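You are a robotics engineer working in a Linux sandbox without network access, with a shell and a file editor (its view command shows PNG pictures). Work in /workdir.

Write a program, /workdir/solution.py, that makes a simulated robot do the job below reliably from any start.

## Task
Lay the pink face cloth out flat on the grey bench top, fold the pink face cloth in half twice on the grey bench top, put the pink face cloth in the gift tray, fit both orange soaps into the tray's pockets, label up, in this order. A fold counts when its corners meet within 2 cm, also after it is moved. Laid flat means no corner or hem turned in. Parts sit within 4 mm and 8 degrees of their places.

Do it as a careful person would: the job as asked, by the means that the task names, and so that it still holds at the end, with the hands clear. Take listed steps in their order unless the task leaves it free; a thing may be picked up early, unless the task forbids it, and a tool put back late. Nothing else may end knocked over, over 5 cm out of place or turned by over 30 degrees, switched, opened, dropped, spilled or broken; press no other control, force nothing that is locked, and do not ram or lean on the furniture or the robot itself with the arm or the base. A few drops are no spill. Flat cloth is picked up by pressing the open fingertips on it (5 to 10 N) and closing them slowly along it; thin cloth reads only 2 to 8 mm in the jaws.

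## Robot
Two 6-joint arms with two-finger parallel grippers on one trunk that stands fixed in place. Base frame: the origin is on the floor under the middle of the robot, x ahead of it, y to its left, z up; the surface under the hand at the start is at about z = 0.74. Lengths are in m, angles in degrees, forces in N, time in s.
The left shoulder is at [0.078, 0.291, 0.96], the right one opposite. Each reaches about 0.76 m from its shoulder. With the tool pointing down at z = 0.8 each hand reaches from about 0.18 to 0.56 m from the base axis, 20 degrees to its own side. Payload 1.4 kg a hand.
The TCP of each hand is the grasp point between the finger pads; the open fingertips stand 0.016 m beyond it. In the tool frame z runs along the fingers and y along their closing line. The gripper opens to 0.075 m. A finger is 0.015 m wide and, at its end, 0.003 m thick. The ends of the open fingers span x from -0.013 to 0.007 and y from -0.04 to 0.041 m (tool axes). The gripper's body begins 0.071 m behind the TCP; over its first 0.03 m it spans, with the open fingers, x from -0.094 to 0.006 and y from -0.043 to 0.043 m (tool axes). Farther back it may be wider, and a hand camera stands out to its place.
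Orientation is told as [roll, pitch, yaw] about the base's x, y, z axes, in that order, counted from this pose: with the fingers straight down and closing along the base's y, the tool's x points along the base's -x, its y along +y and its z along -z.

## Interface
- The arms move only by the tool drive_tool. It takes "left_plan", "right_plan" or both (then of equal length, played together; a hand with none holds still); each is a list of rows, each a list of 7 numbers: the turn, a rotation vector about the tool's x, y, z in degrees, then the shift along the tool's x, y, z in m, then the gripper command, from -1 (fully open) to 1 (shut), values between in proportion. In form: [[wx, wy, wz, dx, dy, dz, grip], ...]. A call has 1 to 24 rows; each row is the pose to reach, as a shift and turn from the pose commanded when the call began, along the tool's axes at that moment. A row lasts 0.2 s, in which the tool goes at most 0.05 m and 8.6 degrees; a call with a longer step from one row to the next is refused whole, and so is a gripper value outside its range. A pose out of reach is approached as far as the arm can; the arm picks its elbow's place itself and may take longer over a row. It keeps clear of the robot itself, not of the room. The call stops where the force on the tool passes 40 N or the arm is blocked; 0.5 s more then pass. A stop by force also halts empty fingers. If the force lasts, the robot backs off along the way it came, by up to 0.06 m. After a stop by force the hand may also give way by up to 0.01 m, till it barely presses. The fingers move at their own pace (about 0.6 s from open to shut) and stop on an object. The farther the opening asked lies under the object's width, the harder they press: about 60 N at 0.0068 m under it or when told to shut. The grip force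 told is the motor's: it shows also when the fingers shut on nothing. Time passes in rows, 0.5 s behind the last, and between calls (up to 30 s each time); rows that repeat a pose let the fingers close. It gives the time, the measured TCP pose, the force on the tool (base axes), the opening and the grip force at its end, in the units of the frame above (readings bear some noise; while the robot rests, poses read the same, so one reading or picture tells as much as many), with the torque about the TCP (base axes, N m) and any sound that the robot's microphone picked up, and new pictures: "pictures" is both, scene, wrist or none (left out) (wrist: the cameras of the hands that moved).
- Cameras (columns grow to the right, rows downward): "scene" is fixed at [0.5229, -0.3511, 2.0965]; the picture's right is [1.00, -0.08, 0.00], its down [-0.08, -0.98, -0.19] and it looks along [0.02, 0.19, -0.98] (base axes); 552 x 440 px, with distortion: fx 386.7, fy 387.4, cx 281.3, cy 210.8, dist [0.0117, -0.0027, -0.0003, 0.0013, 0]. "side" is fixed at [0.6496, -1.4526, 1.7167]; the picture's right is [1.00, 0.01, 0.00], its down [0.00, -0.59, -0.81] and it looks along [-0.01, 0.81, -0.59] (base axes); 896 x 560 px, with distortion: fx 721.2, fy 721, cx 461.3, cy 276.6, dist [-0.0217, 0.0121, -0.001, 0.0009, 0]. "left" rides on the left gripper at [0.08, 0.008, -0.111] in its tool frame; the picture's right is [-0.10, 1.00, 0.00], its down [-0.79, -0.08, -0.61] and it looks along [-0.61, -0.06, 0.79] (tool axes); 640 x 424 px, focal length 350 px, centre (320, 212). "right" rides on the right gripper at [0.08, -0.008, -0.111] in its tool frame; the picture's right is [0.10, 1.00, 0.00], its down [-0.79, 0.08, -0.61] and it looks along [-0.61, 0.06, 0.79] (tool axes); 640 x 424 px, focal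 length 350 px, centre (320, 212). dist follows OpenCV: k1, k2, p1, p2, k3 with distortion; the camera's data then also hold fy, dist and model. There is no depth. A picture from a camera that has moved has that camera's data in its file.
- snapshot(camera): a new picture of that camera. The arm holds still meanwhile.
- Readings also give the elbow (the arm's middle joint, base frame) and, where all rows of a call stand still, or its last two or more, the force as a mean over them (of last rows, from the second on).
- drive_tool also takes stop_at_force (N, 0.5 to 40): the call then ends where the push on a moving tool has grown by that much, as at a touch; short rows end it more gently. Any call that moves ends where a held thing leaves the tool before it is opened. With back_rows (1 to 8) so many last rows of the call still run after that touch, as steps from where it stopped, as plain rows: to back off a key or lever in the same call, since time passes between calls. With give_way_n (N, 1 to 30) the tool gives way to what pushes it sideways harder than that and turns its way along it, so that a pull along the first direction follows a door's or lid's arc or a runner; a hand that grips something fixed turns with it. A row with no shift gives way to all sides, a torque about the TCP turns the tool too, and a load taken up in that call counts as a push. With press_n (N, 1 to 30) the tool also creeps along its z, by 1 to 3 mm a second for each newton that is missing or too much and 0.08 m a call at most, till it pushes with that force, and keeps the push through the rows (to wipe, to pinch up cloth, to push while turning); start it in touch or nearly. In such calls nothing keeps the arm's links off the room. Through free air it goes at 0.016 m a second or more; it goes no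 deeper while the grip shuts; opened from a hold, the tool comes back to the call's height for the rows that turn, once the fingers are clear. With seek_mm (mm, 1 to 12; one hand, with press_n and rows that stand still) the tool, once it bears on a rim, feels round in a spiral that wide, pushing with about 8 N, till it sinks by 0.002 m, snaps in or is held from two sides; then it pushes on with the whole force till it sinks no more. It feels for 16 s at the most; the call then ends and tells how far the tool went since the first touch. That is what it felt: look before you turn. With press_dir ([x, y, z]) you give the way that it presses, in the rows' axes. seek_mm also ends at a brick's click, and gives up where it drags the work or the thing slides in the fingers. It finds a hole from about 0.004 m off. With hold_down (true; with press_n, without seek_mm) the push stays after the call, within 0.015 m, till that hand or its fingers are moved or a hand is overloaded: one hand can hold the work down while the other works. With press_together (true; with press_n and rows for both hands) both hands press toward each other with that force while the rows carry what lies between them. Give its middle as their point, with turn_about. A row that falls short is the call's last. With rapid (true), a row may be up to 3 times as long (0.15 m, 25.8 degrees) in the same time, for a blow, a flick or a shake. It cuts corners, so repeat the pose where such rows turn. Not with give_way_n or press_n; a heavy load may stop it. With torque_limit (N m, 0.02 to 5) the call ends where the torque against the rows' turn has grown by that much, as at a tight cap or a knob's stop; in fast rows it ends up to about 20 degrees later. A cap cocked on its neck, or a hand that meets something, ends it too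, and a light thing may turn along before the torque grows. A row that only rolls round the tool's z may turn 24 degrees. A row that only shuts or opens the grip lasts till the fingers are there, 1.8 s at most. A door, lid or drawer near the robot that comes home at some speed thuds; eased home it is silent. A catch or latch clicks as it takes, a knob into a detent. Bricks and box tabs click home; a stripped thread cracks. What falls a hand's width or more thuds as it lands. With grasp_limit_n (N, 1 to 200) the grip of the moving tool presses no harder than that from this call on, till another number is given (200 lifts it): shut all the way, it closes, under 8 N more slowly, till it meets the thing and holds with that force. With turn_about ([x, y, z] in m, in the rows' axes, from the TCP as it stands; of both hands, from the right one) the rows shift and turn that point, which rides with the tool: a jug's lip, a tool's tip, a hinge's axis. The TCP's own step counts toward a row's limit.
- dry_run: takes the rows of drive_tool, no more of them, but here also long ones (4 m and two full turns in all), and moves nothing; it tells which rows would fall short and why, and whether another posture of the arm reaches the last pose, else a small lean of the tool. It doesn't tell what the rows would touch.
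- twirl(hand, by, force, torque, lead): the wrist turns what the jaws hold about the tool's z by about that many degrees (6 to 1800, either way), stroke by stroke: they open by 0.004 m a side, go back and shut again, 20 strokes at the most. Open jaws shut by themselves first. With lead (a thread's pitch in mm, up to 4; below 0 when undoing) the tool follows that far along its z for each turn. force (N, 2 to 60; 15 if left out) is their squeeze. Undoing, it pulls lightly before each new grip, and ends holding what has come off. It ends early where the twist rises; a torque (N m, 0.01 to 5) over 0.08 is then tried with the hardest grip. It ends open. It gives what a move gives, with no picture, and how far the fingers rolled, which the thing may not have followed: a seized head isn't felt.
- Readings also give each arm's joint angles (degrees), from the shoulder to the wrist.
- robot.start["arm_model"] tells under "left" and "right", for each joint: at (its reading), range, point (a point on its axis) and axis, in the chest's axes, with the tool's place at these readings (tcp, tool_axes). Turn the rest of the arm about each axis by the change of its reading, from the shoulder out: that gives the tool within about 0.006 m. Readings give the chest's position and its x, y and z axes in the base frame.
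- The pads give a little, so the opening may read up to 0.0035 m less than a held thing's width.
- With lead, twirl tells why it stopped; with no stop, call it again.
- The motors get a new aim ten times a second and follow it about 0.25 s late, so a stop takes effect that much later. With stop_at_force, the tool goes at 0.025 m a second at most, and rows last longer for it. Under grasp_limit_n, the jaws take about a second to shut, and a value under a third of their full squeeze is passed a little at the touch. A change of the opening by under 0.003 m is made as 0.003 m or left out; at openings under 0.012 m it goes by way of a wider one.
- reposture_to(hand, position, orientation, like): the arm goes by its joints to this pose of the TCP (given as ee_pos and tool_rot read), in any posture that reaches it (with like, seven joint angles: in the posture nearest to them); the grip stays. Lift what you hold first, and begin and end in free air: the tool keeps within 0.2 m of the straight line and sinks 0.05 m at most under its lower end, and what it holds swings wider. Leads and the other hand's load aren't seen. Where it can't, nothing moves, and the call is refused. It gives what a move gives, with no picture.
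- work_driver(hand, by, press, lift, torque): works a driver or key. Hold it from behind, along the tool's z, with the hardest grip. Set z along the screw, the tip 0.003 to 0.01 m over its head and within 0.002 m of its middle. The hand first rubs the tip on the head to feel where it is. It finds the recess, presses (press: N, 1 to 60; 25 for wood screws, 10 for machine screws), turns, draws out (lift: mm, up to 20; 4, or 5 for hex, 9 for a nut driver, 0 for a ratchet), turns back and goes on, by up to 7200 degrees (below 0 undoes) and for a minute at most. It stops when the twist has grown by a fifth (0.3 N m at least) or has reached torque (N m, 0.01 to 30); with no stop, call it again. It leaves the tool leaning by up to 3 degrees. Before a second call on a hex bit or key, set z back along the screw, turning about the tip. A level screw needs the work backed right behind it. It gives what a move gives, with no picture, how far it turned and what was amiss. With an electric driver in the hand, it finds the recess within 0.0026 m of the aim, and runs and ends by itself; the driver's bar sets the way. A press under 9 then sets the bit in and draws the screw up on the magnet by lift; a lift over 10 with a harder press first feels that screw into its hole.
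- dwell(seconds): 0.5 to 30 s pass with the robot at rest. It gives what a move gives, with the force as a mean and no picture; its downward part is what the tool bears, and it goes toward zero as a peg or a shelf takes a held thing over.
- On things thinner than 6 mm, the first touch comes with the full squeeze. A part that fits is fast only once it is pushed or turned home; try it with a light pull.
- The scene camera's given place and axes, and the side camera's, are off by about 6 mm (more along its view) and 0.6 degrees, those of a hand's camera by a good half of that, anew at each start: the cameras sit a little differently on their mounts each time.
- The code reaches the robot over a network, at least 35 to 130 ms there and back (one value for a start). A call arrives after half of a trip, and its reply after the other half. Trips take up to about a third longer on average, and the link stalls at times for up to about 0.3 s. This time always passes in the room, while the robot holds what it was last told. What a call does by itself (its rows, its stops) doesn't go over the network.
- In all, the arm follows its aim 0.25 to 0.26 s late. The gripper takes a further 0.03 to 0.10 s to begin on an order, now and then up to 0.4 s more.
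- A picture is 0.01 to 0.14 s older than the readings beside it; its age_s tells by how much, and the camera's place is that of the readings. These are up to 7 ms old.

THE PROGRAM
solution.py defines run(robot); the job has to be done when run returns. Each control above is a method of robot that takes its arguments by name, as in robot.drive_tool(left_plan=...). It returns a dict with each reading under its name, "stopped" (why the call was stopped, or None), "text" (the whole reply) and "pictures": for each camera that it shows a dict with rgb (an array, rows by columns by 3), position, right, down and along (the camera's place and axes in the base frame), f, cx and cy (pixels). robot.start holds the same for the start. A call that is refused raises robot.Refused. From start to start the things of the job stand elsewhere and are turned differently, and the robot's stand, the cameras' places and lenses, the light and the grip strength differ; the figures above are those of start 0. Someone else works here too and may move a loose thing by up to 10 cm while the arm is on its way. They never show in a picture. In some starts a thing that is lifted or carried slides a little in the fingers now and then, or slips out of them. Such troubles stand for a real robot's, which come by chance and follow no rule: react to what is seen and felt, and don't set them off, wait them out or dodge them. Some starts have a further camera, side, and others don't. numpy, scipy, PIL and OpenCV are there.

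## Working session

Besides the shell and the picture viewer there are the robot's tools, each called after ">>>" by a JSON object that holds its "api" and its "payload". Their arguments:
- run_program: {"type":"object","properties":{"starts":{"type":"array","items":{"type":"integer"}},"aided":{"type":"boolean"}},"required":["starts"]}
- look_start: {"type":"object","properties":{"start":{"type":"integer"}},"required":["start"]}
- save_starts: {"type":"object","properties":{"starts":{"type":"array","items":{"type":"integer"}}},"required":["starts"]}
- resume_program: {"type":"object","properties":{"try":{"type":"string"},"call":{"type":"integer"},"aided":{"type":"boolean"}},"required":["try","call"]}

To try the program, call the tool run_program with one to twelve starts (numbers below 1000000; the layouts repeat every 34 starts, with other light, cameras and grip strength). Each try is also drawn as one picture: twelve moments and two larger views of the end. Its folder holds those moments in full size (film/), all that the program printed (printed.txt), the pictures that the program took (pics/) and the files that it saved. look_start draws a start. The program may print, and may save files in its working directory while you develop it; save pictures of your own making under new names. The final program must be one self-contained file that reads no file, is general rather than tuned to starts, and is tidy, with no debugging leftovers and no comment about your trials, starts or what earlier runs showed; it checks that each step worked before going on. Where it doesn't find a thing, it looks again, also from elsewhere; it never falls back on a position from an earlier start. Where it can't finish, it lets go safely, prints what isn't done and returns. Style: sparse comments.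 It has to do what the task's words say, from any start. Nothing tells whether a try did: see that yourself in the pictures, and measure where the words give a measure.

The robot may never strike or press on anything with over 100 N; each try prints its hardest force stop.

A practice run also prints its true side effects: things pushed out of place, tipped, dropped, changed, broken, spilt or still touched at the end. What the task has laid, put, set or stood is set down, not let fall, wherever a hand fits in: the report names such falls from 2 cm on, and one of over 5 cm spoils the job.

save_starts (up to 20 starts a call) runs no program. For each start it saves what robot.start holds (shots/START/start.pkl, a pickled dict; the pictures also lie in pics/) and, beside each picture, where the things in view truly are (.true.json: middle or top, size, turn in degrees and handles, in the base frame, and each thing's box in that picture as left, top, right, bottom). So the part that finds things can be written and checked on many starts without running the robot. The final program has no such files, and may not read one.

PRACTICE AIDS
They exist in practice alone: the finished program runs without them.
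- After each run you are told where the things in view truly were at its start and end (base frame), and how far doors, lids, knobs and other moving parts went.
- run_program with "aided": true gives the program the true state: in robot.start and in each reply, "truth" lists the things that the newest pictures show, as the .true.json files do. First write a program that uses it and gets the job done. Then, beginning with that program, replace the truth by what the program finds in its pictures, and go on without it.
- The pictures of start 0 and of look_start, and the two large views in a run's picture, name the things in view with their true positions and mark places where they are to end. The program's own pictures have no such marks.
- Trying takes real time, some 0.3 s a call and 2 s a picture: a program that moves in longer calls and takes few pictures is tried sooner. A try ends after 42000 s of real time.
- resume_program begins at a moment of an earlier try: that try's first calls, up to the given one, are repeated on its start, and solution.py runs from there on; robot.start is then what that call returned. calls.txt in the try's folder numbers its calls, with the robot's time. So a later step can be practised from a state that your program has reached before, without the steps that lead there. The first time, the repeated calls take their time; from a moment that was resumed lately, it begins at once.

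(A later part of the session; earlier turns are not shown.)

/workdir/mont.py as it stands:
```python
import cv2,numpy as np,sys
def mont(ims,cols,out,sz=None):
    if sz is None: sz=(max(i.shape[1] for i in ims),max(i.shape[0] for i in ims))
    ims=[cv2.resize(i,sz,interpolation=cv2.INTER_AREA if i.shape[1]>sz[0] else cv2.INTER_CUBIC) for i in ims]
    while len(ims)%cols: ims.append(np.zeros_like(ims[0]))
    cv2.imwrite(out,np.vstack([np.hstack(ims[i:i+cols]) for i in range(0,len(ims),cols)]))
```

```bash
cd /workdir && cat src/c_rig.py; sed -n 1,204p src/a_base.py
```

```text
# ---------------------------------------------------------------- motion

class Arm:
    """What one arm was told, what it is meant to do, and how it lags."""

    def __init__(self, pose, width):
        self.sent = self.goal = pose
        self.width = width
        self.adrift = False
        self.side = np.zeros(6)
        self.lead = np.array([-FRICTION, FRICTION])
        self.mounts = []
        self.cast = 0.25


class Rig:
    """Moves the hands through absolute poses, leading each joint by its friction."""

    def __init__(self, robot):
        self.robot = robot
        self.reply = robot.start
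        self.scene = None, None
        self.has_side = 'side' in self.reply.get('pictures', {})
        self.arms = {h: Arm(self.pose(h), 0.0 if self.squeeze(h) > 3 else self.width(h)) for h in HANDS}
        for hand in HANDS:
            if hand in self.reply.get('pictures', {}):
                self.hand_view(hand)

    def pose(self, hand):
        R = Rot.from_euler('xyz', self.reply[hand + '_tool_rot'], degrees=True).as_matrix() @ DOWN
        return np.array(self.reply[hand + '_ee_pos'], float), R

    def width(self, hand):
        return self.reply[hand + '_width']

    def squeeze(self, hand):
        return self.reply[hand + '_finger_force']

    def aims(self, hand, poses, push):
        arm = self.arms[hand]
        before, aims = inverse(hand, *arm.goal), []
        for p, R, width in poses:
            q = inverse(hand, p, R)
            if q is not None and before is not None:
                arm.side = np.clip(arm.side + (q - before) / math.radians(0.25), -1, 1)
                lead = arm.lead.mean(0) + arm.side * (arm.lead[1] - arm.lead[0]) / 2
                if push:
                    lead = lead - push * forward(hand, q)[2][2] / STIFFNESS
                p, R, _ = forward(hand, q + lead)
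            aims.append((p, R, width))
            before = q
        return aims

    @staticmethod
    def subdivide(starts, paths, step, degrees):
        rows, now = {h: [] for h in paths}, dict(starts)
        for stops in zip(*paths.values()):
            legs, count = {}, 1
            for hand, stop in zip(paths, stops):
                p0, R0, w0 = now[hand]
                now[hand] = p, R, w = [old if new is None else new for old, new in zip(now[hand], stop)]
                legs[hand] = p0, R0, w0, p - p0, turn_between(R0, R), w - w0
                count = max(count, math.ceil(norm(p - p0) / step - 1e-6),
                            math.ceil(math.degrees(norm(legs[hand][4])) / degrees - 1e-6))
            for hand, (p0, R0, w0, dp, dr, dw) in legs.items():
                rows[hand] += [(p0 + f * dp, R0 @ turn_of(f * dr), w0 + f * dw)
                               for f in np.arange(1, count + 1) / count]
        return rows

    def plans(self, rows):
        plans = {}
        for hand, poses in rows.items():
            (p0, R0), before = self.arms[hand].sent, np.zeros(3)
            plan = plans[hand + '_plan'] = []
            for p, R, width in poses:
                turn = np.degrees(turn_between(R0, R))
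                before = min((turn, turn - 360 * unit(turn)), key=lambda t: norm(t - before))
                plan.append(np.r_[before, R0.T @ (p - p0), np.clip(round(1 - 2 * width / SPAN, 4), -1, 1)].tolist())
        return plans

    def feasible(self, rows):
        sparse = {h: r[::-math.ceil(len(r) / 24)][::-1] for h, r in rows.items()}
        text = self.robot.dry_run(**self.plans(sparse))['text']
        if 'fall short' in text: log('  | DRY', text[:200])  #DEV
        return 'fall short' not in text

    def move(self, paths, step=0.03, push=0.0, hold=0, check=False, pictures=None, **options):
        """Play paths of (position, orientation, opening), None keeping a value; True if not cut short."""
        arms = {h: self.arms[h] for h in paths}
        sides = {h: a.side for h, a in arms.items()}
        pace = 3 if options.get('rapid') else 1
        poses = self.subdivide({h: (*a.goal, a.width) for h, a in arms.items()}, paths, step, 7.5 * pace)
        aims = {h: self.aims(h, poses[h], push) for h in arms}
        rows = self.subdivide({h: (*a.sent, a.width) for h, a in arms.items()}, aims, 0.049 * pace, 8.4 * pace)
        if check and not self.feasible(rows):
            for hand, arm in arms.items():
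                arm.side = sides[hand]
            return False
        rows = {h: r + r[-1:] * hold for h, r in rows.items()}
        left = len(next(iter(rows.values())))
        while left:
            done = min(left, 24)
            extra = {'pictures': pictures} if pictures and done == left else {}
            self.reply = self.robot.drive_tool(**self.plans({h: r[:done] for h, r in rows.items()}),
                                               **options, **extra)
            dev_reply(self.reply)  #DEV
            short = re.findall(r'out of reach.*?row (\d+).*?short by ([\d.]+) m', self.reply['text'])
            if short:
                done = min(int(row) for row, _ in short)
            for hand, arm in arms.items():
                *arm.sent, arm.width = rows[hand][done - 1]
                arm.adrift |= bool(short)
            if self.reply['stopped'] or any(float(by) > 0.003 for _, by in short):
                for hand, arm in arms.items():
                    arm.goal, arm.side = self.pose(hand), np.zeros(6)
                    if self.reply['stopped']:
                        arm.sent, arm.adrift = arm.goal, True
                return False
            rows, left = {h: r[done:] for h, r in rows.items()}, left - done
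        for hand, arm in arms.items():
            arm.goal = poses[hand][-1][:2]
        return True

    def stay(self, hands, rows=1, **options):
        return self.move({h: [(None, None, None)] * rows for h in hands}, **options)

    def grip(self, hands, width, **options):
        return self.move({h: [(None, None, width)] for h in hands}, **options)

    def travel(self, goals, width=None, then=None, **options):
        """Go to poses through free air along the joints' own arcs, and on through `then`."""
        paths = {}
        for hand, goal in goals.items():
            q0, q1 = inverse(hand, *self.arms[hand].goal), inverse(hand, *goal)
            paths[hand] = [(*goal, width)] if q0 is None else (q0, q1)
        count = 1
        for hand, ends in paths.items():
            if len(ends) == 2:
                (p0, R0), (p1, R1) = self.arms[hand].goal, goals[hand]
                count = max(count, math.ceil(norm(p1 - p0) / 0.037),
                            math.ceil(math.degrees(norm(turn_between(R0, R1))) / 7))
        for hand, ends in paths.items():
            if len(ends) == 2:
                floor = min(self.arms[hand].goal[0][2], goals[hand][0][2])
                steps = [forward(hand, ends[0] + (ends[1] - ends[0]) * k / count)[:2] for k in range(1, count + 1)]
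                paths[hand] = [(np.r_[p[:2], max(p[2], floor)], R, width) for p, R in steps]
            else:
                paths[hand] = ends * count
            paths[hand] += then[hand] if then else []
        return self.move(paths, step=0.044, check=True, **options)

    def settle(self, hands, within=0.002, tries=3, **options):
        """Work off what the joints' friction has left of the error."""
        for _ in range(tries):
            astray = []
            for hand in hands:
                arm, now = self.arms[hand], self.pose(hand)
                if norm(now[0] - arm.goal[0]) < within and norm(turn_between(now[1], arm.goal[1])) < 0.02:
                    continue
                wanted, reached = inverse(hand, *arm.goal), inverse(hand, *now)
                if wanted is None or reached is None:
                    continue
                astray.append(hand)
                for j, error in enumerate(wanted - reached):
                    if abs(error) > math.radians(0.07):
                        if abs(arm.side[j]) > 0.9:
                            arm.lead[int(arm.side[j] > 0), j] += 0.9 * error
                        arm.side[j] = math.copysign(1, error)
                arm.lead = np.clip(arm.lead, np.array([-FRICTION, FRICTION]) - 0.025,
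                                   np.array([-FRICTION, FRICTION]) + 0.025)
            if not astray:
                break
            self.stay(hands, 2, **options)

    def rise(self, hands, height, width=None):
        """Straight up until the fingertips are that high."""
        paths = {}
        for hand in hands:
            p, R = self.arms[hand].goal
            end = tips(p, R)
            if end[2] < BENCH + height - 0.002:
                paths[hand] = [(*leaning(hand, end[:2], height, R), width)]
        return self.move(paths) if paths else True

    def park(self, hands=HANDS):
        """Out of the way at the sides, with open fingers."""
        goals = {}
        for hand in hands:
            R = tool(55 * SIGN[hand])
            goal = over((0.21, 0.53 * SIGN[hand]), 0.17, R), R
            if norm(self.arms[hand].goal[0] - goal[0]) > 0.01:
                goals[hand] = goal
        self.rise(goals, 0.1)
        if goals and not self.travel(goals, SPAN):
            for hand in goals:
                self.arms[hand].adrift = True
        for hand, (p, R) in goals.items():
            arm = self.arms[hand]
            if arm.adrift:
                rpy = Rot.from_matrix(R @ DOWN).as_euler('xyz', degrees=True)
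                try:
                    self.reply = self.robot.reposture_to(hand=hand, position=p.tolist(), orientation=rpy.tolist())
                except self.robot.Refused:
                    continue
                dev_show(self, hand, 'reposture')  #DEV
                arm.sent = arm.goal = self.pose(hand) if self.reply['stopped'] else (p, R)
                arm.side, arm.adrift = np.zeros(6), False

    def hand_view(self, hand):
        """The hand camera's picture in the last reply, placed by the fingertips that it shows."""
        if hand not in self.reply.get('pictures', {}):
            self.stay([hand], pictures='wrist')
        arm, view = self.arms[hand], View(self.reply['pictures'][hand])
        p, R = self.pose(hand)
        if self.width(hand) > 0.035 and self.squeeze(hand) < 2:
            error = view.mount_error(p, R, self.width(hand))
            if error is not None:
                arm.mounts.append(error)
        if arm.mounts:
            view.at = view.at + R @ np.median(arm.mounts, 0)
        view.hide_gripper(p, R, self.width(hand))
        arm.cast = view.balance(view.seen, arm.cast)
        return view

    def fixed_view(self, camera='scene'):
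        reply = self.robot.snapshot(camera=camera)
        dev_reply(reply)  #DEV
        view = View(reply['pictures'][camera])
        ahead = [[0.3, -0.3, BENCH], [0.75, -0.3, BENCH], [0.75, 0.35, BENCH], [0.3, 0.35, BENCH]]
        region = cv2.fillConvexPoly(np.zeros_like(view.seen), view.pixels(ahead).astype(np.int32), 1)
        view.balance(region)
        return view

    def outlooks(self):
        """Views of the bench: the scene camera's first, then those from elsewhere."""
        self.park()
        if self.scene[0] is not self.reply:
            self.scene = self.reply, self.fixed_view()
        yield self.scene[1]
        yield self.fixed_view()
        if self.has_side:
            yield self.fixed_view('side')
        for y in (0.25, 0.0):
            for hand in HANDS:
                R = tool(0, 55)
                if self.travel({hand: leaning(hand, (0.4, y * SIGN[hand]), 0.4, R)}, hold=1, pictures='wrist'):
                    view = self.hand_view(hand)
                    self.park()
                    yield view

    def search(self, finder, what):
        for view in self.outlooks():
            found = finder(view)
            if found:
                return found
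        raise Failed(f'{what} is not to be seen')
"""Spread a face cloth, fold it twice, lay it in the gift tray and seat two soaps."""
import itertools
import math
import re

import cv2
import numpy as np
from scipy.optimize import least_squares
from scipy.spatial.transform import Rotation as Rot

BENCH = 0.74
TIP = 0.016
SPAN = 0.075
CLOTH = 0.265
SIGN = {'left': 1.0, 'right': -1.0}
HANDS = tuple(SIGN)
UP = np.array([0.0, 0.0, 1.0])
DOWN = np.diag([-1.0, 1.0, -1.0])


class Failed(Exception):
    """A step that did not work."""


# ---------------------------------------------------------------- geometry

def norm(v):
    return float(np.linalg.norm(v))


def unit(v):
    return np.asarray(v, float) / max(norm(v), 1e-9)


def bearing(v):
    return math.degrees(math.atan2(v[1], v[0]))


def heading(a):
    return np.array([math.cos(math.radians(a)), math.sin(math.radians(a))])


def left_of(v):
    return np.array([-v[1], v[0]])


def wrap(a, period=360):
    return (a + period / 2) % period - period / 2


def rx(a):
    c, s = math.cos(a), math.sin(a)
    return np.array([[1, 0, 0], [0, c, -s], [0, s, c]])


def ry(a):
    c, s = math.cos(a), math.sin(a)
    return np.array([[c, 0, s], [0, 1, 0], [-s, 0, c]])


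def rz(a):
    c, s = math.cos(a), math.sin(a)
    return np.array([[c, -s, 0], [s, c, 0], [0, 0, 1]])


def turn_of(vector):
    return cv2.Rodrigues(np.asarray(vector, float))[0]


def turn_between(a, b):
    return Rot.from_matrix(a.T @ b).as_rotvec()


def tool(yaw, pitch=0.0, roll=0.0):
    """Fingers down and closing across `yaw`; pitch points them along it, roll to its left."""
    return rz(math.radians(yaw)) @ rx(math.radians(roll)) @ ry(-math.radians(pitch)) @ DOWN


def over(xy, height, R):
    """TCP position that has the fingertips `height` above the bench at xy."""
    return np.array([xy[0], xy[1], BENCH + height]) - TIP * R[:, 2]


def tips(p, R):
    return p + TIP * R[:, 2]


# ---------------------------------------------------------------- arm model

UPPER, FORE, WRIST, BEND = 0.264, 0.2522, 0.0737, math.radians(13.76)
HAND = np.array([0.044, 0.0, 0.1666])
LIMITS = np.radians([[-144, 169], [-84, 114], [38, 171], [-82, 82], [7, 173], [-112, 112]])
STIFFNESS = np.array([80.0, 80.0, 80.0, 10.0, 10.0, 10.0])
FRICTION = np.radians([0.3, 1.2, 0.9, 0.65, 0.4, 0.55])
# Spheres round the gripper, the wrist and the camera: tool x, y, z and radius.
BULK = np.array([[0, 0.03, 0, 0.012], [0, -0.03, 0, 0.012], [-0.02, 0.04, -0.09, 0.022],
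                 [-0.02, -0.04, -0.09, 0.022], [-0.06, 0, -0.095, 0.045],
                 [-0.044, 0, -0.1666, 0.069], [0.09, 0, -0.111, 0.02]])
PLATFORM = np.array([0.175, 0.41, 0.865])


def base_of(hand):
    return np.array([0.06, 0.3 * SIGN[hand], 0.96])


def forward(hand, q):
    """TCP position, orientation and position Jacobian at joint angles q."""
    s = SIGN[hand]
    A = rz(-s * q[0])

    def link(a):
        return A[:, 0] * math.sin(a) + UP * math.cos(a)

    shoulder = base_of(hand) + 0.02 * A[:, 0]
    elbow = shoulder + UPPER * link(q[1])
    knuckle = elbow + FORE * link(q[1] + q[2] - BEND)
    pitch = q[1] + q[2] + q[3]
    wrist = knuckle + WRIST * link(pitch)
    B = A @ ry(pitch - math.pi)
    C = B @ rx(s * (q[4] - math.pi / 2))
    R = C @ rz(s * q[5]) @ DOWN
    p = wrist + R @ HAND
    axes = np.array([-s * UP, A[:, 1], A[:, 1], A[:, 1], s * B[:, 0], s * C[:, 2]])
    points = np.array([base_of(hand), shoulder, elbow, knuckle, wrist, wrist])
    return p, R, np.cross(axes, p - points).T


def inverse(hand, p, R):
    s = SIGN[hand]
    w = p - R @ HAND - base_of(hand)
    azimuth = math.atan2(w[1], w[0])
    M = rz(-azimuth) @ R @ DOWN
    pitch = math.atan2(M[0, 2], M[2, 2]) + math.pi
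    x = math.hypot(w[0], w[1]) - 0.02 - WRIST * math.sin(pitch)
    z = w[2] - WRIST * math.cos(pitch)
    k = (x * x + z * z - UPPER ** 2 - FORE ** 2) / (2 * UPPER * FORE)
    if abs(k) > 1:
        return None
    bend = math.acos(k)
    lift = math.atan2(x, z) - math.atan2(FORE * math.sin(bend), UPPER + FORE * k)
    side = math.asin(-max(-1.0, min(1.0, M[1, 2])))
    return np.array([-s * azimuth, lift, bend + BEND, pitch - lift - bend - BEND,
                     s * side + math.pi / 2, s * math.atan2(M[1, 0], M[1, 1])])


def reaches(hand, p, R):
    q = inverse(hand, p, R)
    if q is None or (q < LIMITS[:, 0]).any() or (q > LIMITS[:, 1]).any():
        return False
    centres = p + BULK[:, :3] @ R.T
    beyond = np.maximum(np.c_[centres[:, 0], abs(centres[:, 1]), centres[:, 2]] - PLATFORM, 0)
    post = np.linalg.norm(centres[:, :2] - base_of(hand)[:2], axis=1) - 0.06
    return bool((np.minimum(np.linalg.norm(beyond, axis=1), post) > BULK[:, 3]).all())


def gap_between(a, b):
    """Free room between two grippers at poses a and b."""
    ca, cb = a[0] + BULK[:, :3] @ a[1].T, b[0] + BULK[:, :3] @ b[1].T
    return float((np.linalg.norm(ca[:, None] - cb, axis=2) - BULK[:, 3, None] - BULK[:, 3]).min())


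def leaning(hand, xy, height, R):
    """The pose nearest to R with the fingertips at a place, leaning as far as the reach needs."""
    out = unit(np.asarray(xy) - base_of(hand)[:2])
    axis = np.array([out[1], -out[0], 0])
    for twist in (0, 10, -10, 20, -20, 35, -35):
        for tilt in [*range(0, 76, 2), *range(-2, -30, -2)]:
            Q = turn_of(axis * math.radians(tilt)) @ rz(math.radians(twist)) @ R
            if reaches(hand, over(xy, height, Q), Q):
                return over(xy, height, Q), Q
    raise Failed(f'the {hand} hand cannot reach [{xy[0]:.2f}, {xy[1]:.2f}]')


def grasps(hand, xy, wanted, slack=0):
    """Ways to set the fingertips down at xy, near one of the (yaw, roll) wanted: (cost, orientation)."""
    found = []
    margin = 0.012 * unit(np.asarray(xy) - base_of(hand)[:2])
    for rank, (yaw, roll) in enumerate(wanted):
        for off in range(-slack, slack + 1, 10 if slack > 20 else 5):
            for pitch in range(-32, 37, 4):
                R = tool(yaw + off, pitch, roll)
                if all(reaches(hand, over(xy + k * margin, z, R), R) for k, z in ((-0.5, -0.02), (1, 0), (1, 0.04))):
                    found.append((abs(off) + 0.7 * abs(pitch) + 12 * rank, R))
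    return sorted(found, key=lambda f: f[0])


def across(direction):
    """Both ways of closing the fingers across a direction."""
    return [(bearing(direction), 0), (bearing(direction) + 180, 0)]


def along(inward, lean):
    """Both ways of closing the fingers along a direction, pointing into it by `lean`."""
    return [(bearing(inward) - 90, lean), (bearing(inward) + 90, -lean)]


def yaw_of(R):
    return bearing(R[:, 1]) - 90


def pitch_of(R):
    return math.degrees(math.asin(R[:2, 2] @ heading(yaw_of(R))))
```

```bash
cd /workdir && cat q.py; ls runs | sed 's/_start.*//' | uniq | tail -22 | tr '\n' ' '; python3 j5.py 092,093 085 086 087 088 089 2>&1 | tail -12; python3 j8.py 084 085 086 087 088 089 092 093 2>&1 | tail -50
```

```text
import re,glob,sys,numpy as np
def nums(s): return [float(x) for x in re.findall(r'-?\d+\.?\d*',s)]
def rows(runs):
  out=[]
  for r in runs:
    for f in sorted(glob.glob(f'runs/{r}_start*/log.txt')):
        c=dict(name=f.split('/')[1].replace('_start','_'),notes=[]); ph=None
        for l in open(f):
            l=l.rstrip().replace('np.float64','')
            if l in('FOLD1','FOLD2','STOW'): ph=l
            if l.startswith(('NOTE','SHAKE','SLIDE')) or 'stopped in' in l: c['notes'].append((ph or '-')[-1]+':'+l.replace('NOTE ','').strip(" |['")[:12])
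            if l.startswith('ST '):
                t=l.split()[1]; n=nums(l.split(t)[1].replace('B-A','').replace('C-D',''))
                if t=='fold1': c['f1']=np.array(n[:4])
                elif 'max=' in l and (t=='fold2' or t not in c or t=='stow'): c[t]=np.array(n[:6]); c[t+'m']=n[6]; c[t+'z']=n[7:11]
            if l.startswith('BED'): c['bed']=nums(l)
            if ph=='STOW' and l.startswith('  pinch'): c['w']=float(re.search(r'w=([\d.]+)',l)[1])*1000; c['ez']=nums(l.split('e=')[1])[2]
            if ph=='STOW' and l.startswith('  gauge'): c['g']=nums(l)
            if ph=='STOW' and l.startswith('  LEVEL'): c['lev']=nums(l)[1:]
        out.append(c)
  return out
f=lambda v:' '.join(f'{int(round(x)):3d}' for x in v)
if __name__=='__main__':
  R=rows(sys.argv[1:])
  for c in R:
    if 'stow' in c: print(c['name'],'f1',f(c['f1']),'|f2',f(c['fold2']),f"m{c['fold2m']:.0f}",'|d',f(c['stow']-c['fold2']),f"M{c['stowm']:.0f}",'|held',f(c['held']),f"w{c['w']:.1f} ez{c['ez']:.0f} ar{c['bed'][4]:.3f}",*c['notes'])
    else: print(c['name'],'f1',f(c.get('f1',[])),'|f2',f(c.get('fold2',[])),*c['notes'])
  S=[c for c in R if 'stow' in c and c['stowm']<35]
  for k,v in (('f1',[c['f1'] for c in S]),('f2',[c['fold2'] for c in S]),('d',[c['stow']-c['fold2'] for c in S]),('fin',[c['stow'] for c in S]),('bed',[c['bed'][:4] for c in S])):
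    print(k.ljust(4),np.round(np.mean(v,0),1).tolist(),np.round(np.std(v,0),1).tolist())
  v=np.array([c['stow'] for c in S]); CD=v[:,2:4]-v[:,4:6]; CB=v[:,2:4]-v[:,0:2]
  print('fin CD',CD.mean(0).round(1),CD.std(0).round(1),'CB',CB.mean(0).round(1),CB.std(0).round(1),'ok',sum(c['stowm']<=20 for c in S),'of',len(R))
072 073 074 075 076 077 078 079 080 081 082 083 084 085 086 087 088 089 090 091 092 093         BAal CDal midal BAx DCx midx
f2  [-10.  -11.9  -0.   -3.4   5.3   4.5] [3.5 3.2 2.7 5.3 5.3 4.1]
d   [ 1.1 -0.1 -1.   0.8 -6.2 -4.1] [3.8 2.4 3.1 2.9 2.2 2.4]
f1  [  4.3 -10.9   7.3 -12.7] [4.8 3.8 4.4 3.4]
fin [ -8.9 -12.   -1.1  -2.7  -0.9   0.4] [4.7 3.5 3.9 5.2 5.3 4.4] 21 79
0 shift BAal midal BAx DCx midx [-1.2 -0.   0.6 -0.4 -2.7] 82 78 [83, 93, 87]
0.4 shift BAal midal BAx DCx midx [-0.2  0.   0.1 -1.9 -2.6] 78 75 [90, 93, 85]
1 shift BAal midal BAx DCx midx [ 0.4  0.  -0.1 -2.8 -2.5] 75 69 [94, 93, 83]
92 d mean [-0.62 -1.59 -0.4  -0.15 -6.55 -4.81] sd [5.3  2.51 3.65 3.32 2.37 2.62]
ez       6.08 2.82 	 [ 0.02 -0.07 -0.07 -0.15  0.11  0.05]
w        10.71 0.68 	 [ 0.06 -0.11  0.2   0.    0.1  -0.1 ]
in       -2.0 1.87 	 [ 0.07  0.06 -0.06  0.    0.02  0.08]
side     1.17 2.16 	 [-0.04 -0.11  0.24  0.14 -0.03 -0.02]
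level    11.32 1.56 	 [ 0.12 -0.18  0.16 -0.16 -0.01 -0.19]
step     10.32 1.09 	 [ 0.08  0.02 -0.02 -0.02  0.07 -0.07]
trim     1.05 0.86 	 [ 0.07  0.01 -0.02 -0.03  0.07 -0.08]
pitch    12.76 7.48 	 [-0.11  0.34 -0.32  0.27  0.11  0.26]
area     0.26 0.01 	 [-0.28  0.15 -0.09  0.11 -0.03  0.07]
lenu     149.0 5.75 	 [-0.14 -0.11  0.02  0.13 -0.07 -0.07]
lenv     145.12 6.02 	 [ 0.08 -0.22  0.03 -0.16  0.39 -0.01]
minu     -77.01 8.63 	 [-0.12  0.07 -0.19 -0.06 -0.03 -0.03]
minv     -86.7 8.47 	 [-0.15  0.02  0.03 -0.02 -0.19  0.01]
f2BAal   -8.66 4.03 	 [-0.36  0.14 -0.07 -0.02  0.28 -0.17]
f2CDal   -12.64 3.19 	 [ 0.18 -0.2   0.05  0.19 -0.18  0.09]
f2midal  1.72 3.03 	 [-0.23 -0.28  0.01 -0.04  0.14 -0.23]
f2BAx    -2.64 5.33 	 [ 0.04 -0.18  0.14 -0.27 -0.22 -0.08]
f2DCx    2.65 5.46 	 [ 0.24  0.13 -0.01  0.33 -0.19  0.07]
f2midx   3.21 4.43 	 [-0.02  0.22 -0.02 -0.08 -0.07 -0.15]
084_1090 36.0 f2 [-4 -5 -9  4  3  9] fin [-28   6 -32  15 -18   6] z [ 8  8 19 26] downz [38 52 64 77] ez 4.3 w 9.7 p 20 bed -78.0 -85.0
084_1101 21.0 f2 [-2 -3 -6 10 10  1] fin [-7 -4 -8  5  8 -7] z [ 8 11 17 26] downz [30 45 56 67] ez 5.4 w 11.1 p 10 bed -75.0 -89.0
084_1108 24.0 f2 [ 3 -8  4 -2 19  1] fin [ -2  -9   5 -10  21 -12] z [ 8 12 23 25] downz [43 47 74 68] ez 3.0 w 11.0 p 16 bed -76.0 -80.0
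086_1156 24.0 f2 [-6  0 -3  7 12  5] fin [-7  1 -5  1 15 -9] z [ 8 10 22 26] downz [35 44 56 64] ez 4.2 w 11.0 p 6 bed -81.0 -86.0
086_1161 23.0 f2 [-9 -3 -2 -1  9  5] fin [-11  -5  -1 -10  12  -7] z [ 8  9 26 27] downz [31 39 71 65] ez 3.8 w 10.7 p 12 bed -77.0 -92.0
086_1163 26.0 f2 [-10   0  -9  -2   7  -6] fin [-10   0  -6  -6  12 -14] z [ 8  9 19 27] downz [34 50 61 69] ez 5.0 w 11.5 p 4 bed -87.0 -94.0
086_1165 24.0 f2 [ -8 -10 -11  -1   3   5] fin [-22  -8 -24  -1 -10  -4] z [ 8  8 18 27] downz [29 38 60 70] ez 2.5 w 10.4 p 24 bed -69.0 -93.0
086_1180 21.0 f2 [-4  5 -7  7  8 11] fin [ 6 -7  3 -7 20 -7] z [ 8 12 24 28] downz [38 40 71 62] ez 3.5 w 9.9 p 2 bed -72.0 -96.0
087_1206 25.0 f2 [-9  7 -7  9  6 -3] fin [-12   7 -11   7   8  -7] z [ 8  8 23 26] downz [26 44 57 65] ez 5.5 w 11.5 p 10 bed -90.0 -96.0
087_1210 23.0 f2 [-9  2 -8  7  6 -3] fin [-10   1 -10   4   8 -11] z [ 8  9 19 27] downz [40 46 60 74] ez 5.5 w 10.3 p 4 bed -75.0 -76.0
087_1213 21.0 f2 [-12  -6  -9  -7   5  -4] fin [ -9  -3  -7 -11   7 -16] z [ 8  8 19 26] downz [41 49 65 66] ez 9.2 w 11.3 p 6 bed -66.0 -97.0
087_1217 21.0 f2 [-10   2  -7   3   5   3] fin [-10   3  -6   0   9  -6] z [ 8  9 26 28] downz [32 44 70 62] ez 5.0 w 10.5 p 2 bed -86.0 -95.0
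088_1206 22.0 f2 [-9 -1 -8  5  6 -4] fin [-10  -1  -9   2   5 -15] z [ 8  8 19 27] downz [36 42 53 64] ez 5.7 w 9.4 p 14 bed -80.0 -84.0
088_1210 21.0 f2 [-12   0  -9  -5   1   1] fin [-10   0  -6  -4   9  -8] z [ 8  8 19 28] downz [33 42 54 66] ez 5.8 w 10.9 p 4 bed -78.0 -79.0
088_1213 22.0 f2 [-6 -6 -5 -7  9 -8] fin [ -9  -8  -6 -11  11 -17] z [ 8 10 21 24] downz [37 46 66 65] ez 7.7 w 12.0 p 12 bed -65.0 -94.0
089_1196 22.0 f2 [-12   6 -12  11   3   5] fin [-10   4 -11   8   7  -4] z [ 8 10 17 28] downz [27 44 52 65] ez 9.8 w 10.9 p 8 bed -78.0 -69.0
089_1198 23.0 f2 [-11  -5 -11  -4   4  -4] fin [ -9  -3  -6  -6  11 -13] z [ 8  9 19 25] downz [35 44 52 67] ez 2.6 w 11.3 p 8 bed -84.0 -80.0
092_244 22.0 f2 [-15   0 -14   1  -2  10] fin [-13  -3 -22  -1  -9  -1] z [ 8  8 12 27] downz [31 41 53 66] ez 10.5 w 10.4 p 6 bed -69.0 -94.0
092_247 22.0 f2 [ -9 -16 -16  -7  -4   9] fin [  2 -14 -13  -4  -1   8] z [ 8 44 43 42] downz [30 35 42 71] ez 3.4 w 11.2 p 32 bed -90.0 -114.0
092_253 37.0 f2 [-6  3 -8 11  8  6] fin [-29  -9 -37   4 -21  -6] z [ 8 13 23 40] downz [12 42 49 66] ez 7.2 w 11.0 p 24 bed -65.0 -80.0
092_259 22.0 f2 [-12  -5 -16   0  -1  12] fin [-18  -4 -22   0  -9   4] z [ 8  8 15 29] downz [34 38 50 61] ez 9.5 w 9.0 p 2 bed -84.0 -84.0
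093_243 22.0 f2 [-6 -4 -4 -2 12  4] fin [-9 -1 -5 -4 12 -8] z [ 8  8 17 30] downz [34 41 53 63] ez 3.5 w 10.9 p 14 bed -75.0 -92.0
093_254 21.0 f2 [-10   3 -11   7   2   1] fin [-11   3 -13   8   3  -5] z [ 8  8 15 26] downz [27 45 54 69] ez 4.3 w 10.8 p 8 bed -84.0 -96.0
```

```bash
cd /workdir && cat mm.py; ls runs/093_start243/pics | tail -40 | tr '\n' ' '; cat src/b_vision.py
```

```text
import cv2,sys
from mont import mont
ims=[]
for a in sys.argv[2:]:
    run,*ns=a.split(',')
    for n in ns:
        import glob
        f=glob.glob(f'runs/{run}/pics/{n}*.png')[0]; im=cv2.imread(f)
        if 'scene' in f:
            import numpy as np
            h=cv2.cvtColor(im,cv2.COLOR_BGR2LAB)[...,1].astype(int); h=cv2.blur(h.astype(np.float32),(15,15)); y,x=np.unravel_index(h.argmax(),h.shape)
            im=cv2.resize(cv2.getRectSubPix(im,(150,100),(float(x),float(y))),(640,424),interpolation=cv2.INTER_CUBIC)
        elif 'side' not in f: im=im[::-1,::-1].copy()
        cv2.putText(im,run[4:]+' '+n,(3,24),0,0.8,(0,0,255),2); ims.append(im)
mont(ims,int(sys.argv[1]),'v/m0.png',(400,265))
254_right.json 254_right.png 259_right.json 259_right.png 261_right.json 261_right.png 264_right.json 264_right.png 267_right.json 267_right.png 268_right.json 268_right.png 274_scene.json 274_scene.png 276_right.json 276_right.png 279_right.json 279_right.png 283_right.json 283_right.png 286_right.json 286_right.png 290_right.json 290_right.png 291_right.json 291_right.png 294_right.json 294_right.png 297_right.json 297_right.png 299_right.json 299_right.png 301_right.json 301_right.png 305_right.json 305_right.png 306_right.json 306_right.png 311_scene.json 311_scene.png # ---------------------------------------------------------------- pictures

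# Corners of a finger in the tool frame, y counted outward from its pad.
FINGER = np.array([[0.008, 0, 0.016], [0.008, 0.003, 0.016], [-0.013, 0, 0.016], [-0.013, 0.003, 0.016],
                   [0.007, 0.025, -0.05], [0.007, -0.001, -0.05], [-0.05, -0.001, -0.05],
                   [-0.04, 0.028, -0.05], [0.007, 0.025, -0.075]])
HOUSING = np.array([[x, y, z] for x in (0.006, -0.09) for y in (-0.046, 0.046) for z in (-0.056, -0.1)])


class View:
    """A picture with its camera, and its colours as measured against the grey bench."""

    def __init__(self, picture):
        self.rgb = np.asarray(picture['rgb'], np.float32)
        self.at = np.array(picture['position'], float)
        u, _, vt = np.linalg.svd([picture['right'], picture['down'], picture['along']])
        self.axes = u @ vt
        self.K = np.array([[picture['f'], 0, picture['cx']],
                           [0, picture.get('fy') or picture['f'], picture['cy']], [0, 0, 1.0]])
        self.dist = np.array(np.zeros(5) if picture.get('dist') is None else picture['dist'], float)
        self.seen = np.ones(self.rgb.shape[:2], np.uint8)
        self.grey = None

    def pixels(self, points):
        c = (np.asarray(points, float) - self.at) @ self.axes.T
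        depth = np.maximum(c[..., 2], 1e-3)
        x, y = c[..., 0] / depth, c[..., 1] / depth
        k1, k2, p1, p2, k3 = self.dist
        r2 = np.minimum(x * x + y * y, 2.0)
        g = 1 + r2 * (k1 + r2 * (k2 + r2 * k3))
        x, y = x * g + 2 * p1 * x * y + p2 * (r2 + 2 * x * x), y * g + p1 * (r2 + 2 * y * y) + 2 * p2 * x * y
        return np.stack([self.K[0, 0] * x + self.K[0, 2], self.K[1, 1] * y + self.K[1, 2]], -1)

    def hide(self, points):
        hull = cv2.convexHull(self.pixels(points).astype(np.int32))
        cv2.fillConvexPoly(self.seen, hull, 0)
        cv2.polylines(self.seen, [hull], True, 0, 4)

    def hide_gripper(self, p, R, width):
        for part in [HOUSING] + [(FINGER + [0, width / 2, 0]) * [1, s, 1] for s in (1, -1)]:
            self.hide(p + part @ R.T)

    def hide_pink(self):
        r, g, b = cv2.split(cv2.blur(self.rgb, (5, 5)) / self.grey)
        pink = (r > 1.1 * g) & (g - b < 0.03 * g + 0.4 * (r - g))
        pink = cv2.morphologyEx(pink.astype(np.uint8), cv2.MORPH_OPEN, np.ones((7, 7), np.uint8))
        self.seen[cv2.dilate(pink, np.ones((9, 9), np.uint8)) > 0] = 0

    def mount_error(self, p, R, width):
        """How far the camera sits from its given place, in tool axes, going by the fingertips."""
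        ends = p + np.array([[0.007, s * (width / 2 + 0.0016), TIP] for s in (1, -1)]) @ R.T
        grey = cv2.GaussianBlur(self.rgb.mean(2), (0, 0), 0.8)
        found = []
        for u, v in self.pixels(ends).astype(int):
            window = grey[v - 30:v + 40, u - 32:u + 33]
            dark, bright = np.percentile(window, (4, 60))
            labels = cv2.connectedComponents((window < (dark + bright) / 2).astype(np.uint8))[1]
            rows, columns = np.nonzero(labels == np.bincount(labels[-1], minlength=2)[1:].argmax() + 1)
            if bright < 1.6 * dark or not len(rows) or rows.min() < 3:
                return None
            end = columns[rows < rows.min() + 3]
            if np.ptp(end) > 14:
                return None
            found.append([u - 32 + end.mean(), v - 30 + rows.min() - 0.5])
        fit = least_squares(lambda d: (self.pixels(ends - R @ d) - found).ravel(), np.zeros(3), x_scale=0.001)
        return fit.x if abs(fit.fun).max() < 4 and norm(fit.x) < 0.015 else None

    def balance(self, region, cast=0.25):
        """Take the least reddish of the common tones as the bench's grey; returns the camera's colour cast so far."""
        rgb = cv2.blur(self.rgb, (5, 5))
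        px = rgb[(region > 0) & (rgb.max(2) < 250) & (rgb.min(2) > 45)][::3]
        red, blue = np.log(px[:, [0, 2]] / px[:, 1:2]).T
        if len(px) > 2000:
            cast = np.clip(np.percentile(red, 15), -0.25, cast)
        plain = (abs(red - cast) < 0.145) & (abs(blue + 0.05 + 0.5 * cast) < 0.18)
        self.grey = np.median(px[plain], 0) if plain.sum() > 200 else np.full(3, 160.0)
        return cast


class Patch:
    """A view redrawn from straight above on a level plane; columns run along x, rows along y."""

    def __init__(self, view, low, high, res, z=BENCH + 0.003):
        self.low, self.res = np.array(low, float), res
        xs, ys = np.meshgrid(np.arange(low[0], high[0], res), np.arange(low[1], high[1], res))
        uv = view.pixels(np.stack([xs, ys, np.full_like(xs, z)], -1)).astype(np.float32)
        rgb = cv2.remap(view.rgb, uv, None, cv2.INTER_LINEAR, borderMode=cv2.BORDER_REPLICATE)
        self.seen = cv2.remap(view.seen, uv, None, cv2.INTER_NEAREST) > 0
        self.xy = np.stack([xs, ys], -1)
        rgb = cv2.GaussianBlur(rgb, (0, 0), 0.8)
        self.glare = rgb[..., 0] > 249
        rgb = rgb * (view.grey[1] / view.grey)
        self.light = rgb[..., 1] / view.grey[1]
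        self.red = (rgb[..., 0] - rgb[..., 1]) / (rgb[..., 1] + 12)
        self.yellow = (rgb[..., 1] - rgb[..., 2]) / (rgb[..., 1] + 12)
        self.rgb = rgb  #DEV

    def place(self, px):
        return self.low + np.asarray(px, float) * self.res

    def pink(self):
        level = np.where(self.yellow < 0.03 + 0.4 * self.red, self.red, 0).astype(np.float32)
        size = int(0.03 / self.res) | 1
        smooth = cv2.blur(level, (size // 5 | 1, size // 5 | 1))
        peak = cv2.dilate(smooth, np.ones((size, size), np.uint8))
        # The cloth is the first thing to be overexposed, and then loses its colour.
        mask = (level > np.clip(0.5 * peak, 0.06, 0.17)) | (self.glare & (self.yellow < 0.09))
        mask &= self.seen & (self.light > 0.2)
        return cv2.morphologyEx(mask.astype(np.uint8), cv2.MORPH_OPEN, np.ones((3, 3), np.uint8))

    def wood(self):
        return ramp(self.yellow, 0.08, 0.18) * ramp(self.red, -0.08, -0.02) * self.seen

    def mean_over(self, level, yaw, *boxes):
        """At each place, the mean level in boxes (x, y, half length, half width) turned by yaw."""
        half = int(max(math.hypot(abs(x) + a, abs(y) + b) for x, y, a, b in boxes) / self.res) + 2
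        xy = np.stack(np.meshgrid(*[np.arange(-half, half + 1) * self.res] * 2), -1)
        u, v = xy @ heading(yaw), xy @ heading(yaw + 90)
        kernel = sum(np.clip(0.5 + np.minimum(a - abs(u - x), b - abs(v - y)) / self.res, 0, 1)
                     for x, y, a, b in boxes)
        return cv2.filter2D(level.astype(np.float32), -1, kernel / kernel.sum(), borderType=cv2.BORDER_CONSTANT)


def ramp(level, start, end):
    return np.clip((level - start) / (end - start), 0, 1)


def fit_line(points):
    middle = points.mean(0)
    return middle, np.linalg.svd(points - middle, full_matrices=False)[2][0]


def crossing(a, b):
    return a[0] + a[1] * np.linalg.solve(np.c_[a[1], -b[1]], b[0] - a[0])[0]


class Corner:
    def __init__(self, index, xy, inward, angle):
        self.index, self.xy, self.inward, self.angle = index, xy, inward, angle


class Outline:
    """The cloth's silhouette: points 2 mm apart, anticlockwise, and its corners."""

    STEP = 0.002

    def __init__(self, points):
        if cv2.contourArea(points.astype(np.float32), True) < 0:
            points = points[::-1]
        points = sum(np.roll(points, k, 0) for k in range(-2, 3)) / 5
        ring = np.vstack([points, points[:1]])
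        run = np.r_[0, np.cumsum(np.linalg.norm(np.diff(ring, axis=0), axis=1))]
        at = np.arange(0, run[-1], self.STEP)
        self.points = np.c_[np.interp(at, run, ring[:, 0]), np.interp(at, run, ring[:, 1])]
        m = cv2.moments((self.points * 1000).astype(np.float32))
        self.area = m['m00'] / 1e6
        self.centre = np.array([m['m10'], m['m01']]) / m['m00'] / 1000
        self.corners = self.find_corners()

    def stretch(self, a, b):
        return self.points[np.arange(a, b + 1) % len(self.points)]

    def find_corners(self):
        pts = self.points
        ahead = np.roll(pts, -14, 0) - np.roll(pts, -3, 0)
        behind = np.roll(pts, 3, 0) - np.roll(pts, 14, 0)
        bend = wrap(np.degrees(np.arctan2(ahead[:, 1], ahead[:, 0]) - np.arctan2(behind[:, 1], behind[:, 0])))
        bend = sum(np.roll(bend, k) for k in range(-3, 4)) / 7
        peak = np.max([np.roll(bend, k) for k in range(-12, 13)], 0)
        corners = []
        for i in np.flatnonzero((bend >= peak) & (bend > 38)):
            inward = unit(unit(ahead[i]) - unit(behind[i]))
            near = self.stretch(i - 6, i + 6)
            k = int(np.argmin(near @ inward))
            corners.append(Corner(i + k - 6, near[k], inward, 180 - bend[i]))
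        return corners

    def between(self, a, b):
        return self.stretch(a.index, a.index + (b.index - a.index) % len(self.points))

    def bulge(self, a, b):
        """How far the outline strays from the straight line from corner a on to corner b."""
        return float(abs((self.between(a, b) - a.xy) @ left_of(unit(b.xy - a.xy))).max())

    def quad(self):
        """The four crossings of the sides of the enclosing rectangle, each side fitted by itself."""
        box = cv2.boxPoints(cv2.minAreaRect((self.points * 1000).astype(np.float32))) / 1000
        if cv2.contourArea(box.astype(np.float32), True) < 0:
            box = box[::-1]
        ends = [int(np.argmin(np.linalg.norm(self.points - c, axis=1))) for c in box]
        lines = []
        for a, b in zip(ends, ends[1:] + ends[:1]):
            side = self.stretch(a, a + (b - a) % len(self.points))
            lines.append(fit_line(side[len(side) // 10:len(side) - len(side) // 10]))
        return np.array([crossing(lines[i - 1], lines[i]) for i in range(4)])

    def is_like(self, other):
        return np.linalg.norm(self.points[::5, None] - other.points, axis=2).min(1).mean() < 0.005

    def is_flat(self):
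        if self.area < 0.955 * CLOTH ** 2:
            return False
        quad = self.quad()
        sides = np.linalg.norm(quad - np.roll(quad, 1, 0), axis=1)
        cut = max(np.linalg.norm(self.points - c, axis=1).min() for c in quad)
        return sides.min() > 0.955 * CLOTH and cut < 0.011

    def is_folded(self, length, width):
        """Whether it is about a rectangle of these shares of the cloth's side."""
        if not -0.04 < self.area / CLOTH ** 2 - length * width < 0.075:
            return False
        quad = self.quad()
        sides = np.sort(np.linalg.norm(quad - np.roll(quad, 1, 0), axis=1))
        return abs(sides - 0.01 - CLOTH * np.repeat([width, length], 2)).max() < 0.035


def find_cloth(view):
    patch = Patch(view, (0.05, -0.85), (1.0, 0.95), 0.0015)
    mask = cv2.morphologyEx(patch.pink(), cv2.MORPH_CLOSE, np.ones((3, 3), np.uint8))
    contours = cv2.findContours(mask, cv2.RETR_EXTERNAL, cv2.CHAIN_APPROX_NONE)[0]
    best, most = None, 0.03
    for contour in contours:
        if 0.006 < cv2.contourArea(contour) * patch.res ** 2 < 1.4 * CLOTH ** 2:
            inside = cv2.drawContours(np.zeros_like(mask), [contour], 0, 1, -1) > 0
            pinkness = np.percentile(patch.red[inside] - patch.yellow[inside], 80)
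            if pinkness > most:
                best, most = contour, pinkness
    return None if best is None else Outline(patch.place(best[:, 0]))


def match_outline(view, points, xy, radius, search, z):
    """Where a hand camera sees the stretch of the outline round xy: the shift, or None."""
    res, half = 0.001, 1.5 * radius + search
    patch = Patch(view, xy - half, xy + half, res, BENCH + z)
    sample = np.where(patch.seen, 2.0 * patch.pink() - 1, 0)
    pad = int(search / res)
    drawn = np.zeros(np.add(sample.shape, 2 * pad), np.uint8)
    cv2.fillPoly(drawn, [np.round(((points - patch.low) / res + pad) * 8).astype(np.int32)], 1, shift=3)
    drawn = 2 * drawn.astype(np.float32) - 1
    shifts = (pad - np.stack(np.meshgrid(np.arange(2 * pad + 1), np.arange(2 * pad + 1)), -1)) * res
    shift = np.zeros(2)
    for spread in (max(radius, 0.8 * search), radius, radius):
        weight = np.exp(-((patch.xy - xy - shift) ** 2).sum(-1) / (2 * spread ** 2)) * patch.seen
        if (weight * (sample > 0)).sum() < 0.03 * weight.sum():
            return None
        score = cv2.matchTemplate(drawn, (sample * weight / weight.sum()).astype(np.float32), cv2.TM_CCORR)
        best = np.unravel_index(np.argmax(score - 0.015 * (shifts ** 2).sum(-1) / search ** 2), score.shape)
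        shift = shifts[best]
    DBG['match'] = round(float(score[best]), 2)  #DEV
    return shift if score[best] > 0.7 and abs(shift).max() < search else None


def span_of(view, xy, way, out, heights):
    """The length of a fold's lower part from its free end to its crease, along the side near xy; or None."""
    span = 0.0
    for ahead, z in zip((way, -way), heights):
        patch = Patch(view, xy - 0.17, xy + 0.17, 0.0008, BENCH + z)
        mask = cv2.morphologyEx(patch.pink(), cv2.MORPH_CLOSE, np.ones((5, 5), np.uint8))
        contours = cv2.findContours(mask, cv2.RETR_EXTERNAL, cv2.CHAIN_APPROX_NONE)[0]
        if not contours:
            return None
        x, y = np.array([ahead, out]) @ (patch.place(max(contours, key=cv2.contourArea)[:, 0]) - xy).T
        end = abs(y - 0.015) < 0.05
        end &= x > x[end].max(initial=0) - 0.02
        depth = y[end].max(initial=0) - y
        lane = end & (depth > 0.025) & (depth < 0.06)
        if not lane.any():
            return None
        span += np.median(x[lane])
    return span
```

```bash
cd /workdir && cat > v/pick.py <<'E'
import glob,re,sys,cv2,numpy as np,json
from mont import mont
ims=[]
for s in (243,244,252,254,255,259):
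    d=f'runs/093_start{s}/pics/'
    sc=sorted(glob.glob(d+'*_scene.png'))
    # first picture after the scene look that followed the stow
    names=sorted(glob.glob(d+'*.png'))
    idx=[i for i,n in enumerate(names) if 'scene' in n]
    k=idx[-3]
    for n in (names[k+1],names[k+2]):
        im=cv2.imread(n)[::-1,::-1].copy(); cv2.putText(im,f'{s} '+n.split('/')[-1],(3,24),0,0.8,(0,0,255),2); ims.append(im)
mont(ims[:6],2,'v/m0.png',(640,424))
E
PYTHONPATH=. python3 v/pick.py
```

```text
Traceback (most recent call last):
  File "/workdir/v/pick.py", line 1, in <module>
    import glob,re,sys,cv2,numpy as np,json
ModuleNotFoundError: No module named 'cv2'
```

View /workdir/v/m0.png

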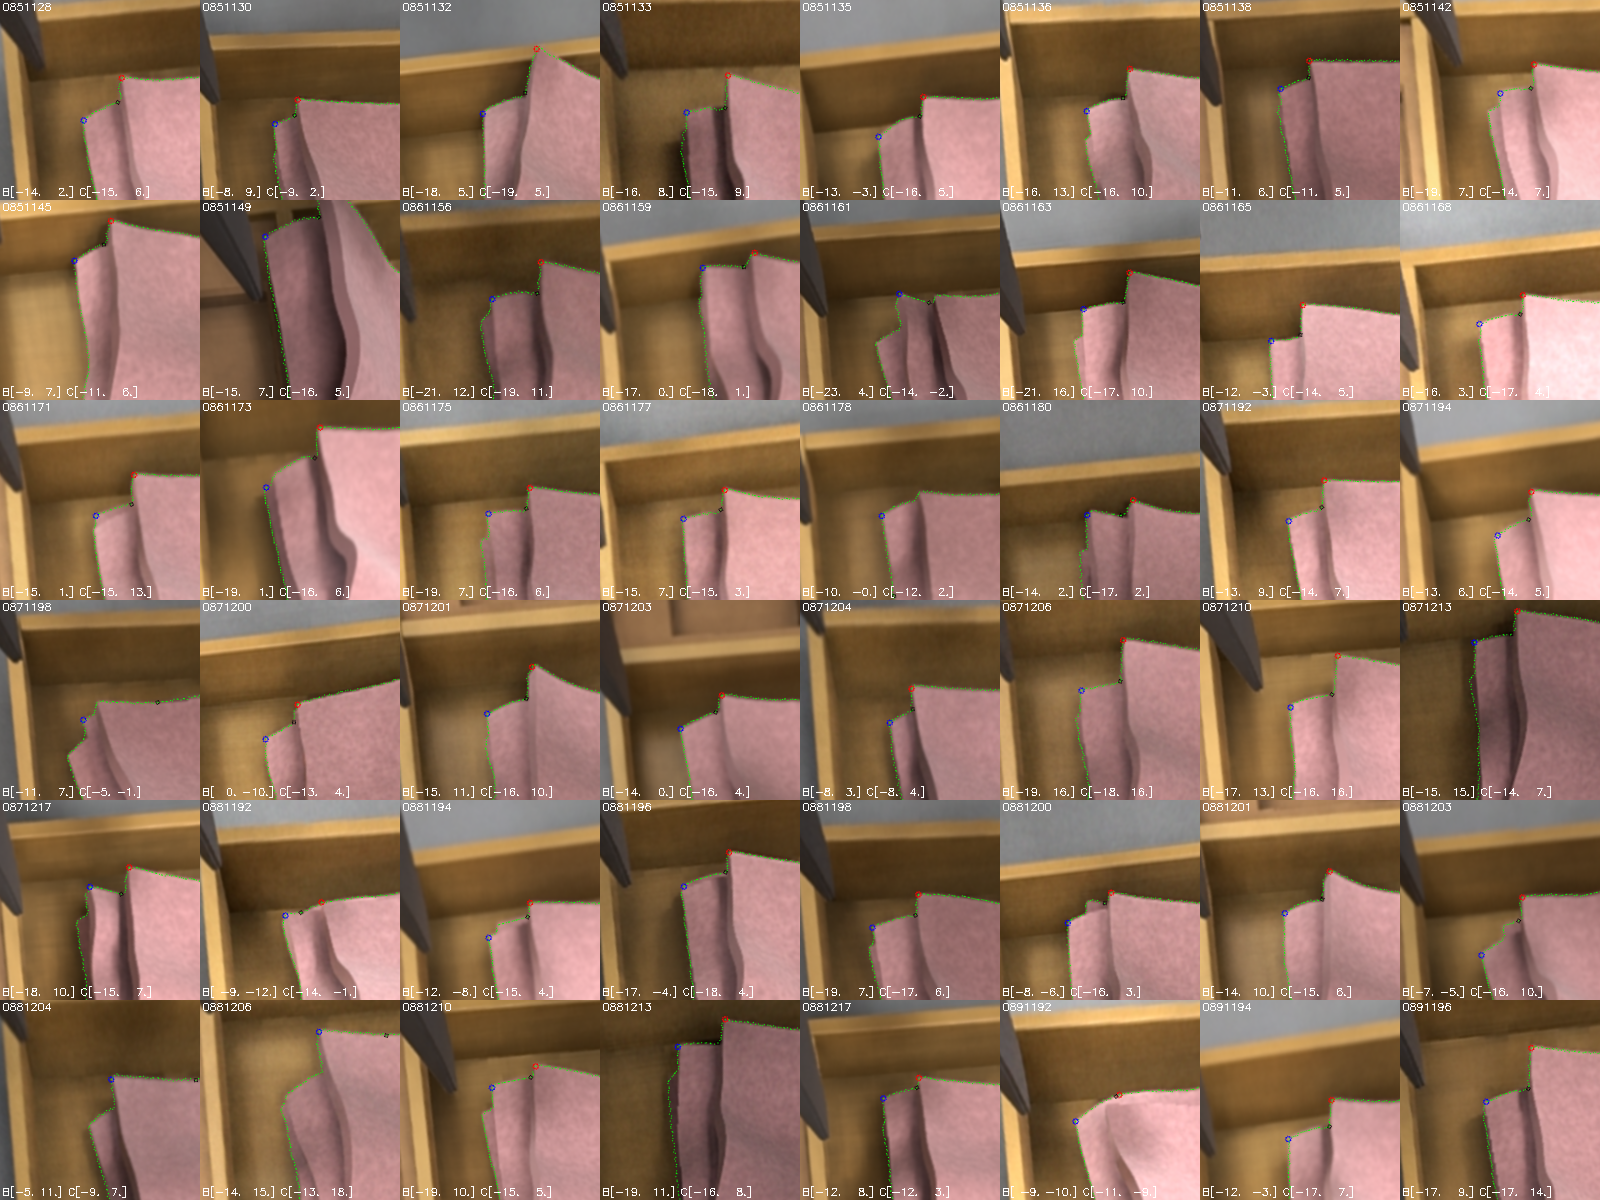

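```bash
cd /workdir && echo $PYTHONPATH; ls -lt *.py | head -14; ls -l v/m0.png; grep -l "m0.png" *.py | xargs ls -lt | head -3
```

```text
-rw-r--r-- 1 agent agent 115860 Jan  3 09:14 solution.py
-rw-r--r-- 1 agent agent   1636 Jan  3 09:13 j8.py
-rw-r--r-- 1 agent agent   1019 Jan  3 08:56 l18.py
-rw-r--r-- 1 agent agent   1246 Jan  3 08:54 fin.py
-rw-r--r-- 1 agent agent   2496 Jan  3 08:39 g4.py
-rw-r--r-- 1 agent agent   1964 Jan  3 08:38 g3.py
-rw-r--r-- 1 agent agent   1068 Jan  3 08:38 g2.py
-rw-r--r-- 1 agent agent    750 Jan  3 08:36 j7.py
-rw-r--r-- 1 agent agent   1377 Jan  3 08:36 g1.py
-rw-r--r-- 1 agent agent   1410 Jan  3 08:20 r7.py
-rw-r--r-- 1 agent agent    310 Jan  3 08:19 ed.py
-rw-r--r-- 1 agent agent   1941 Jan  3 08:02 j6.py
-rw-r--r-- 1 agent agent    553 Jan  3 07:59 w5.py
-rw-r--r-- 1 agent agent    653 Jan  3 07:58 w4.py
-rw-r--r-- 1 agent agent 2310951 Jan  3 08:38 v/m0.png
-rw-r--r-- 1 agent agent 1964 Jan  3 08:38 g3.py
-rw-r--r-- 1 agent agent 1377 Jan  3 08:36 g1.py
-rw-r--r-- 1 agent agent  326 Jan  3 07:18 w1.py
```

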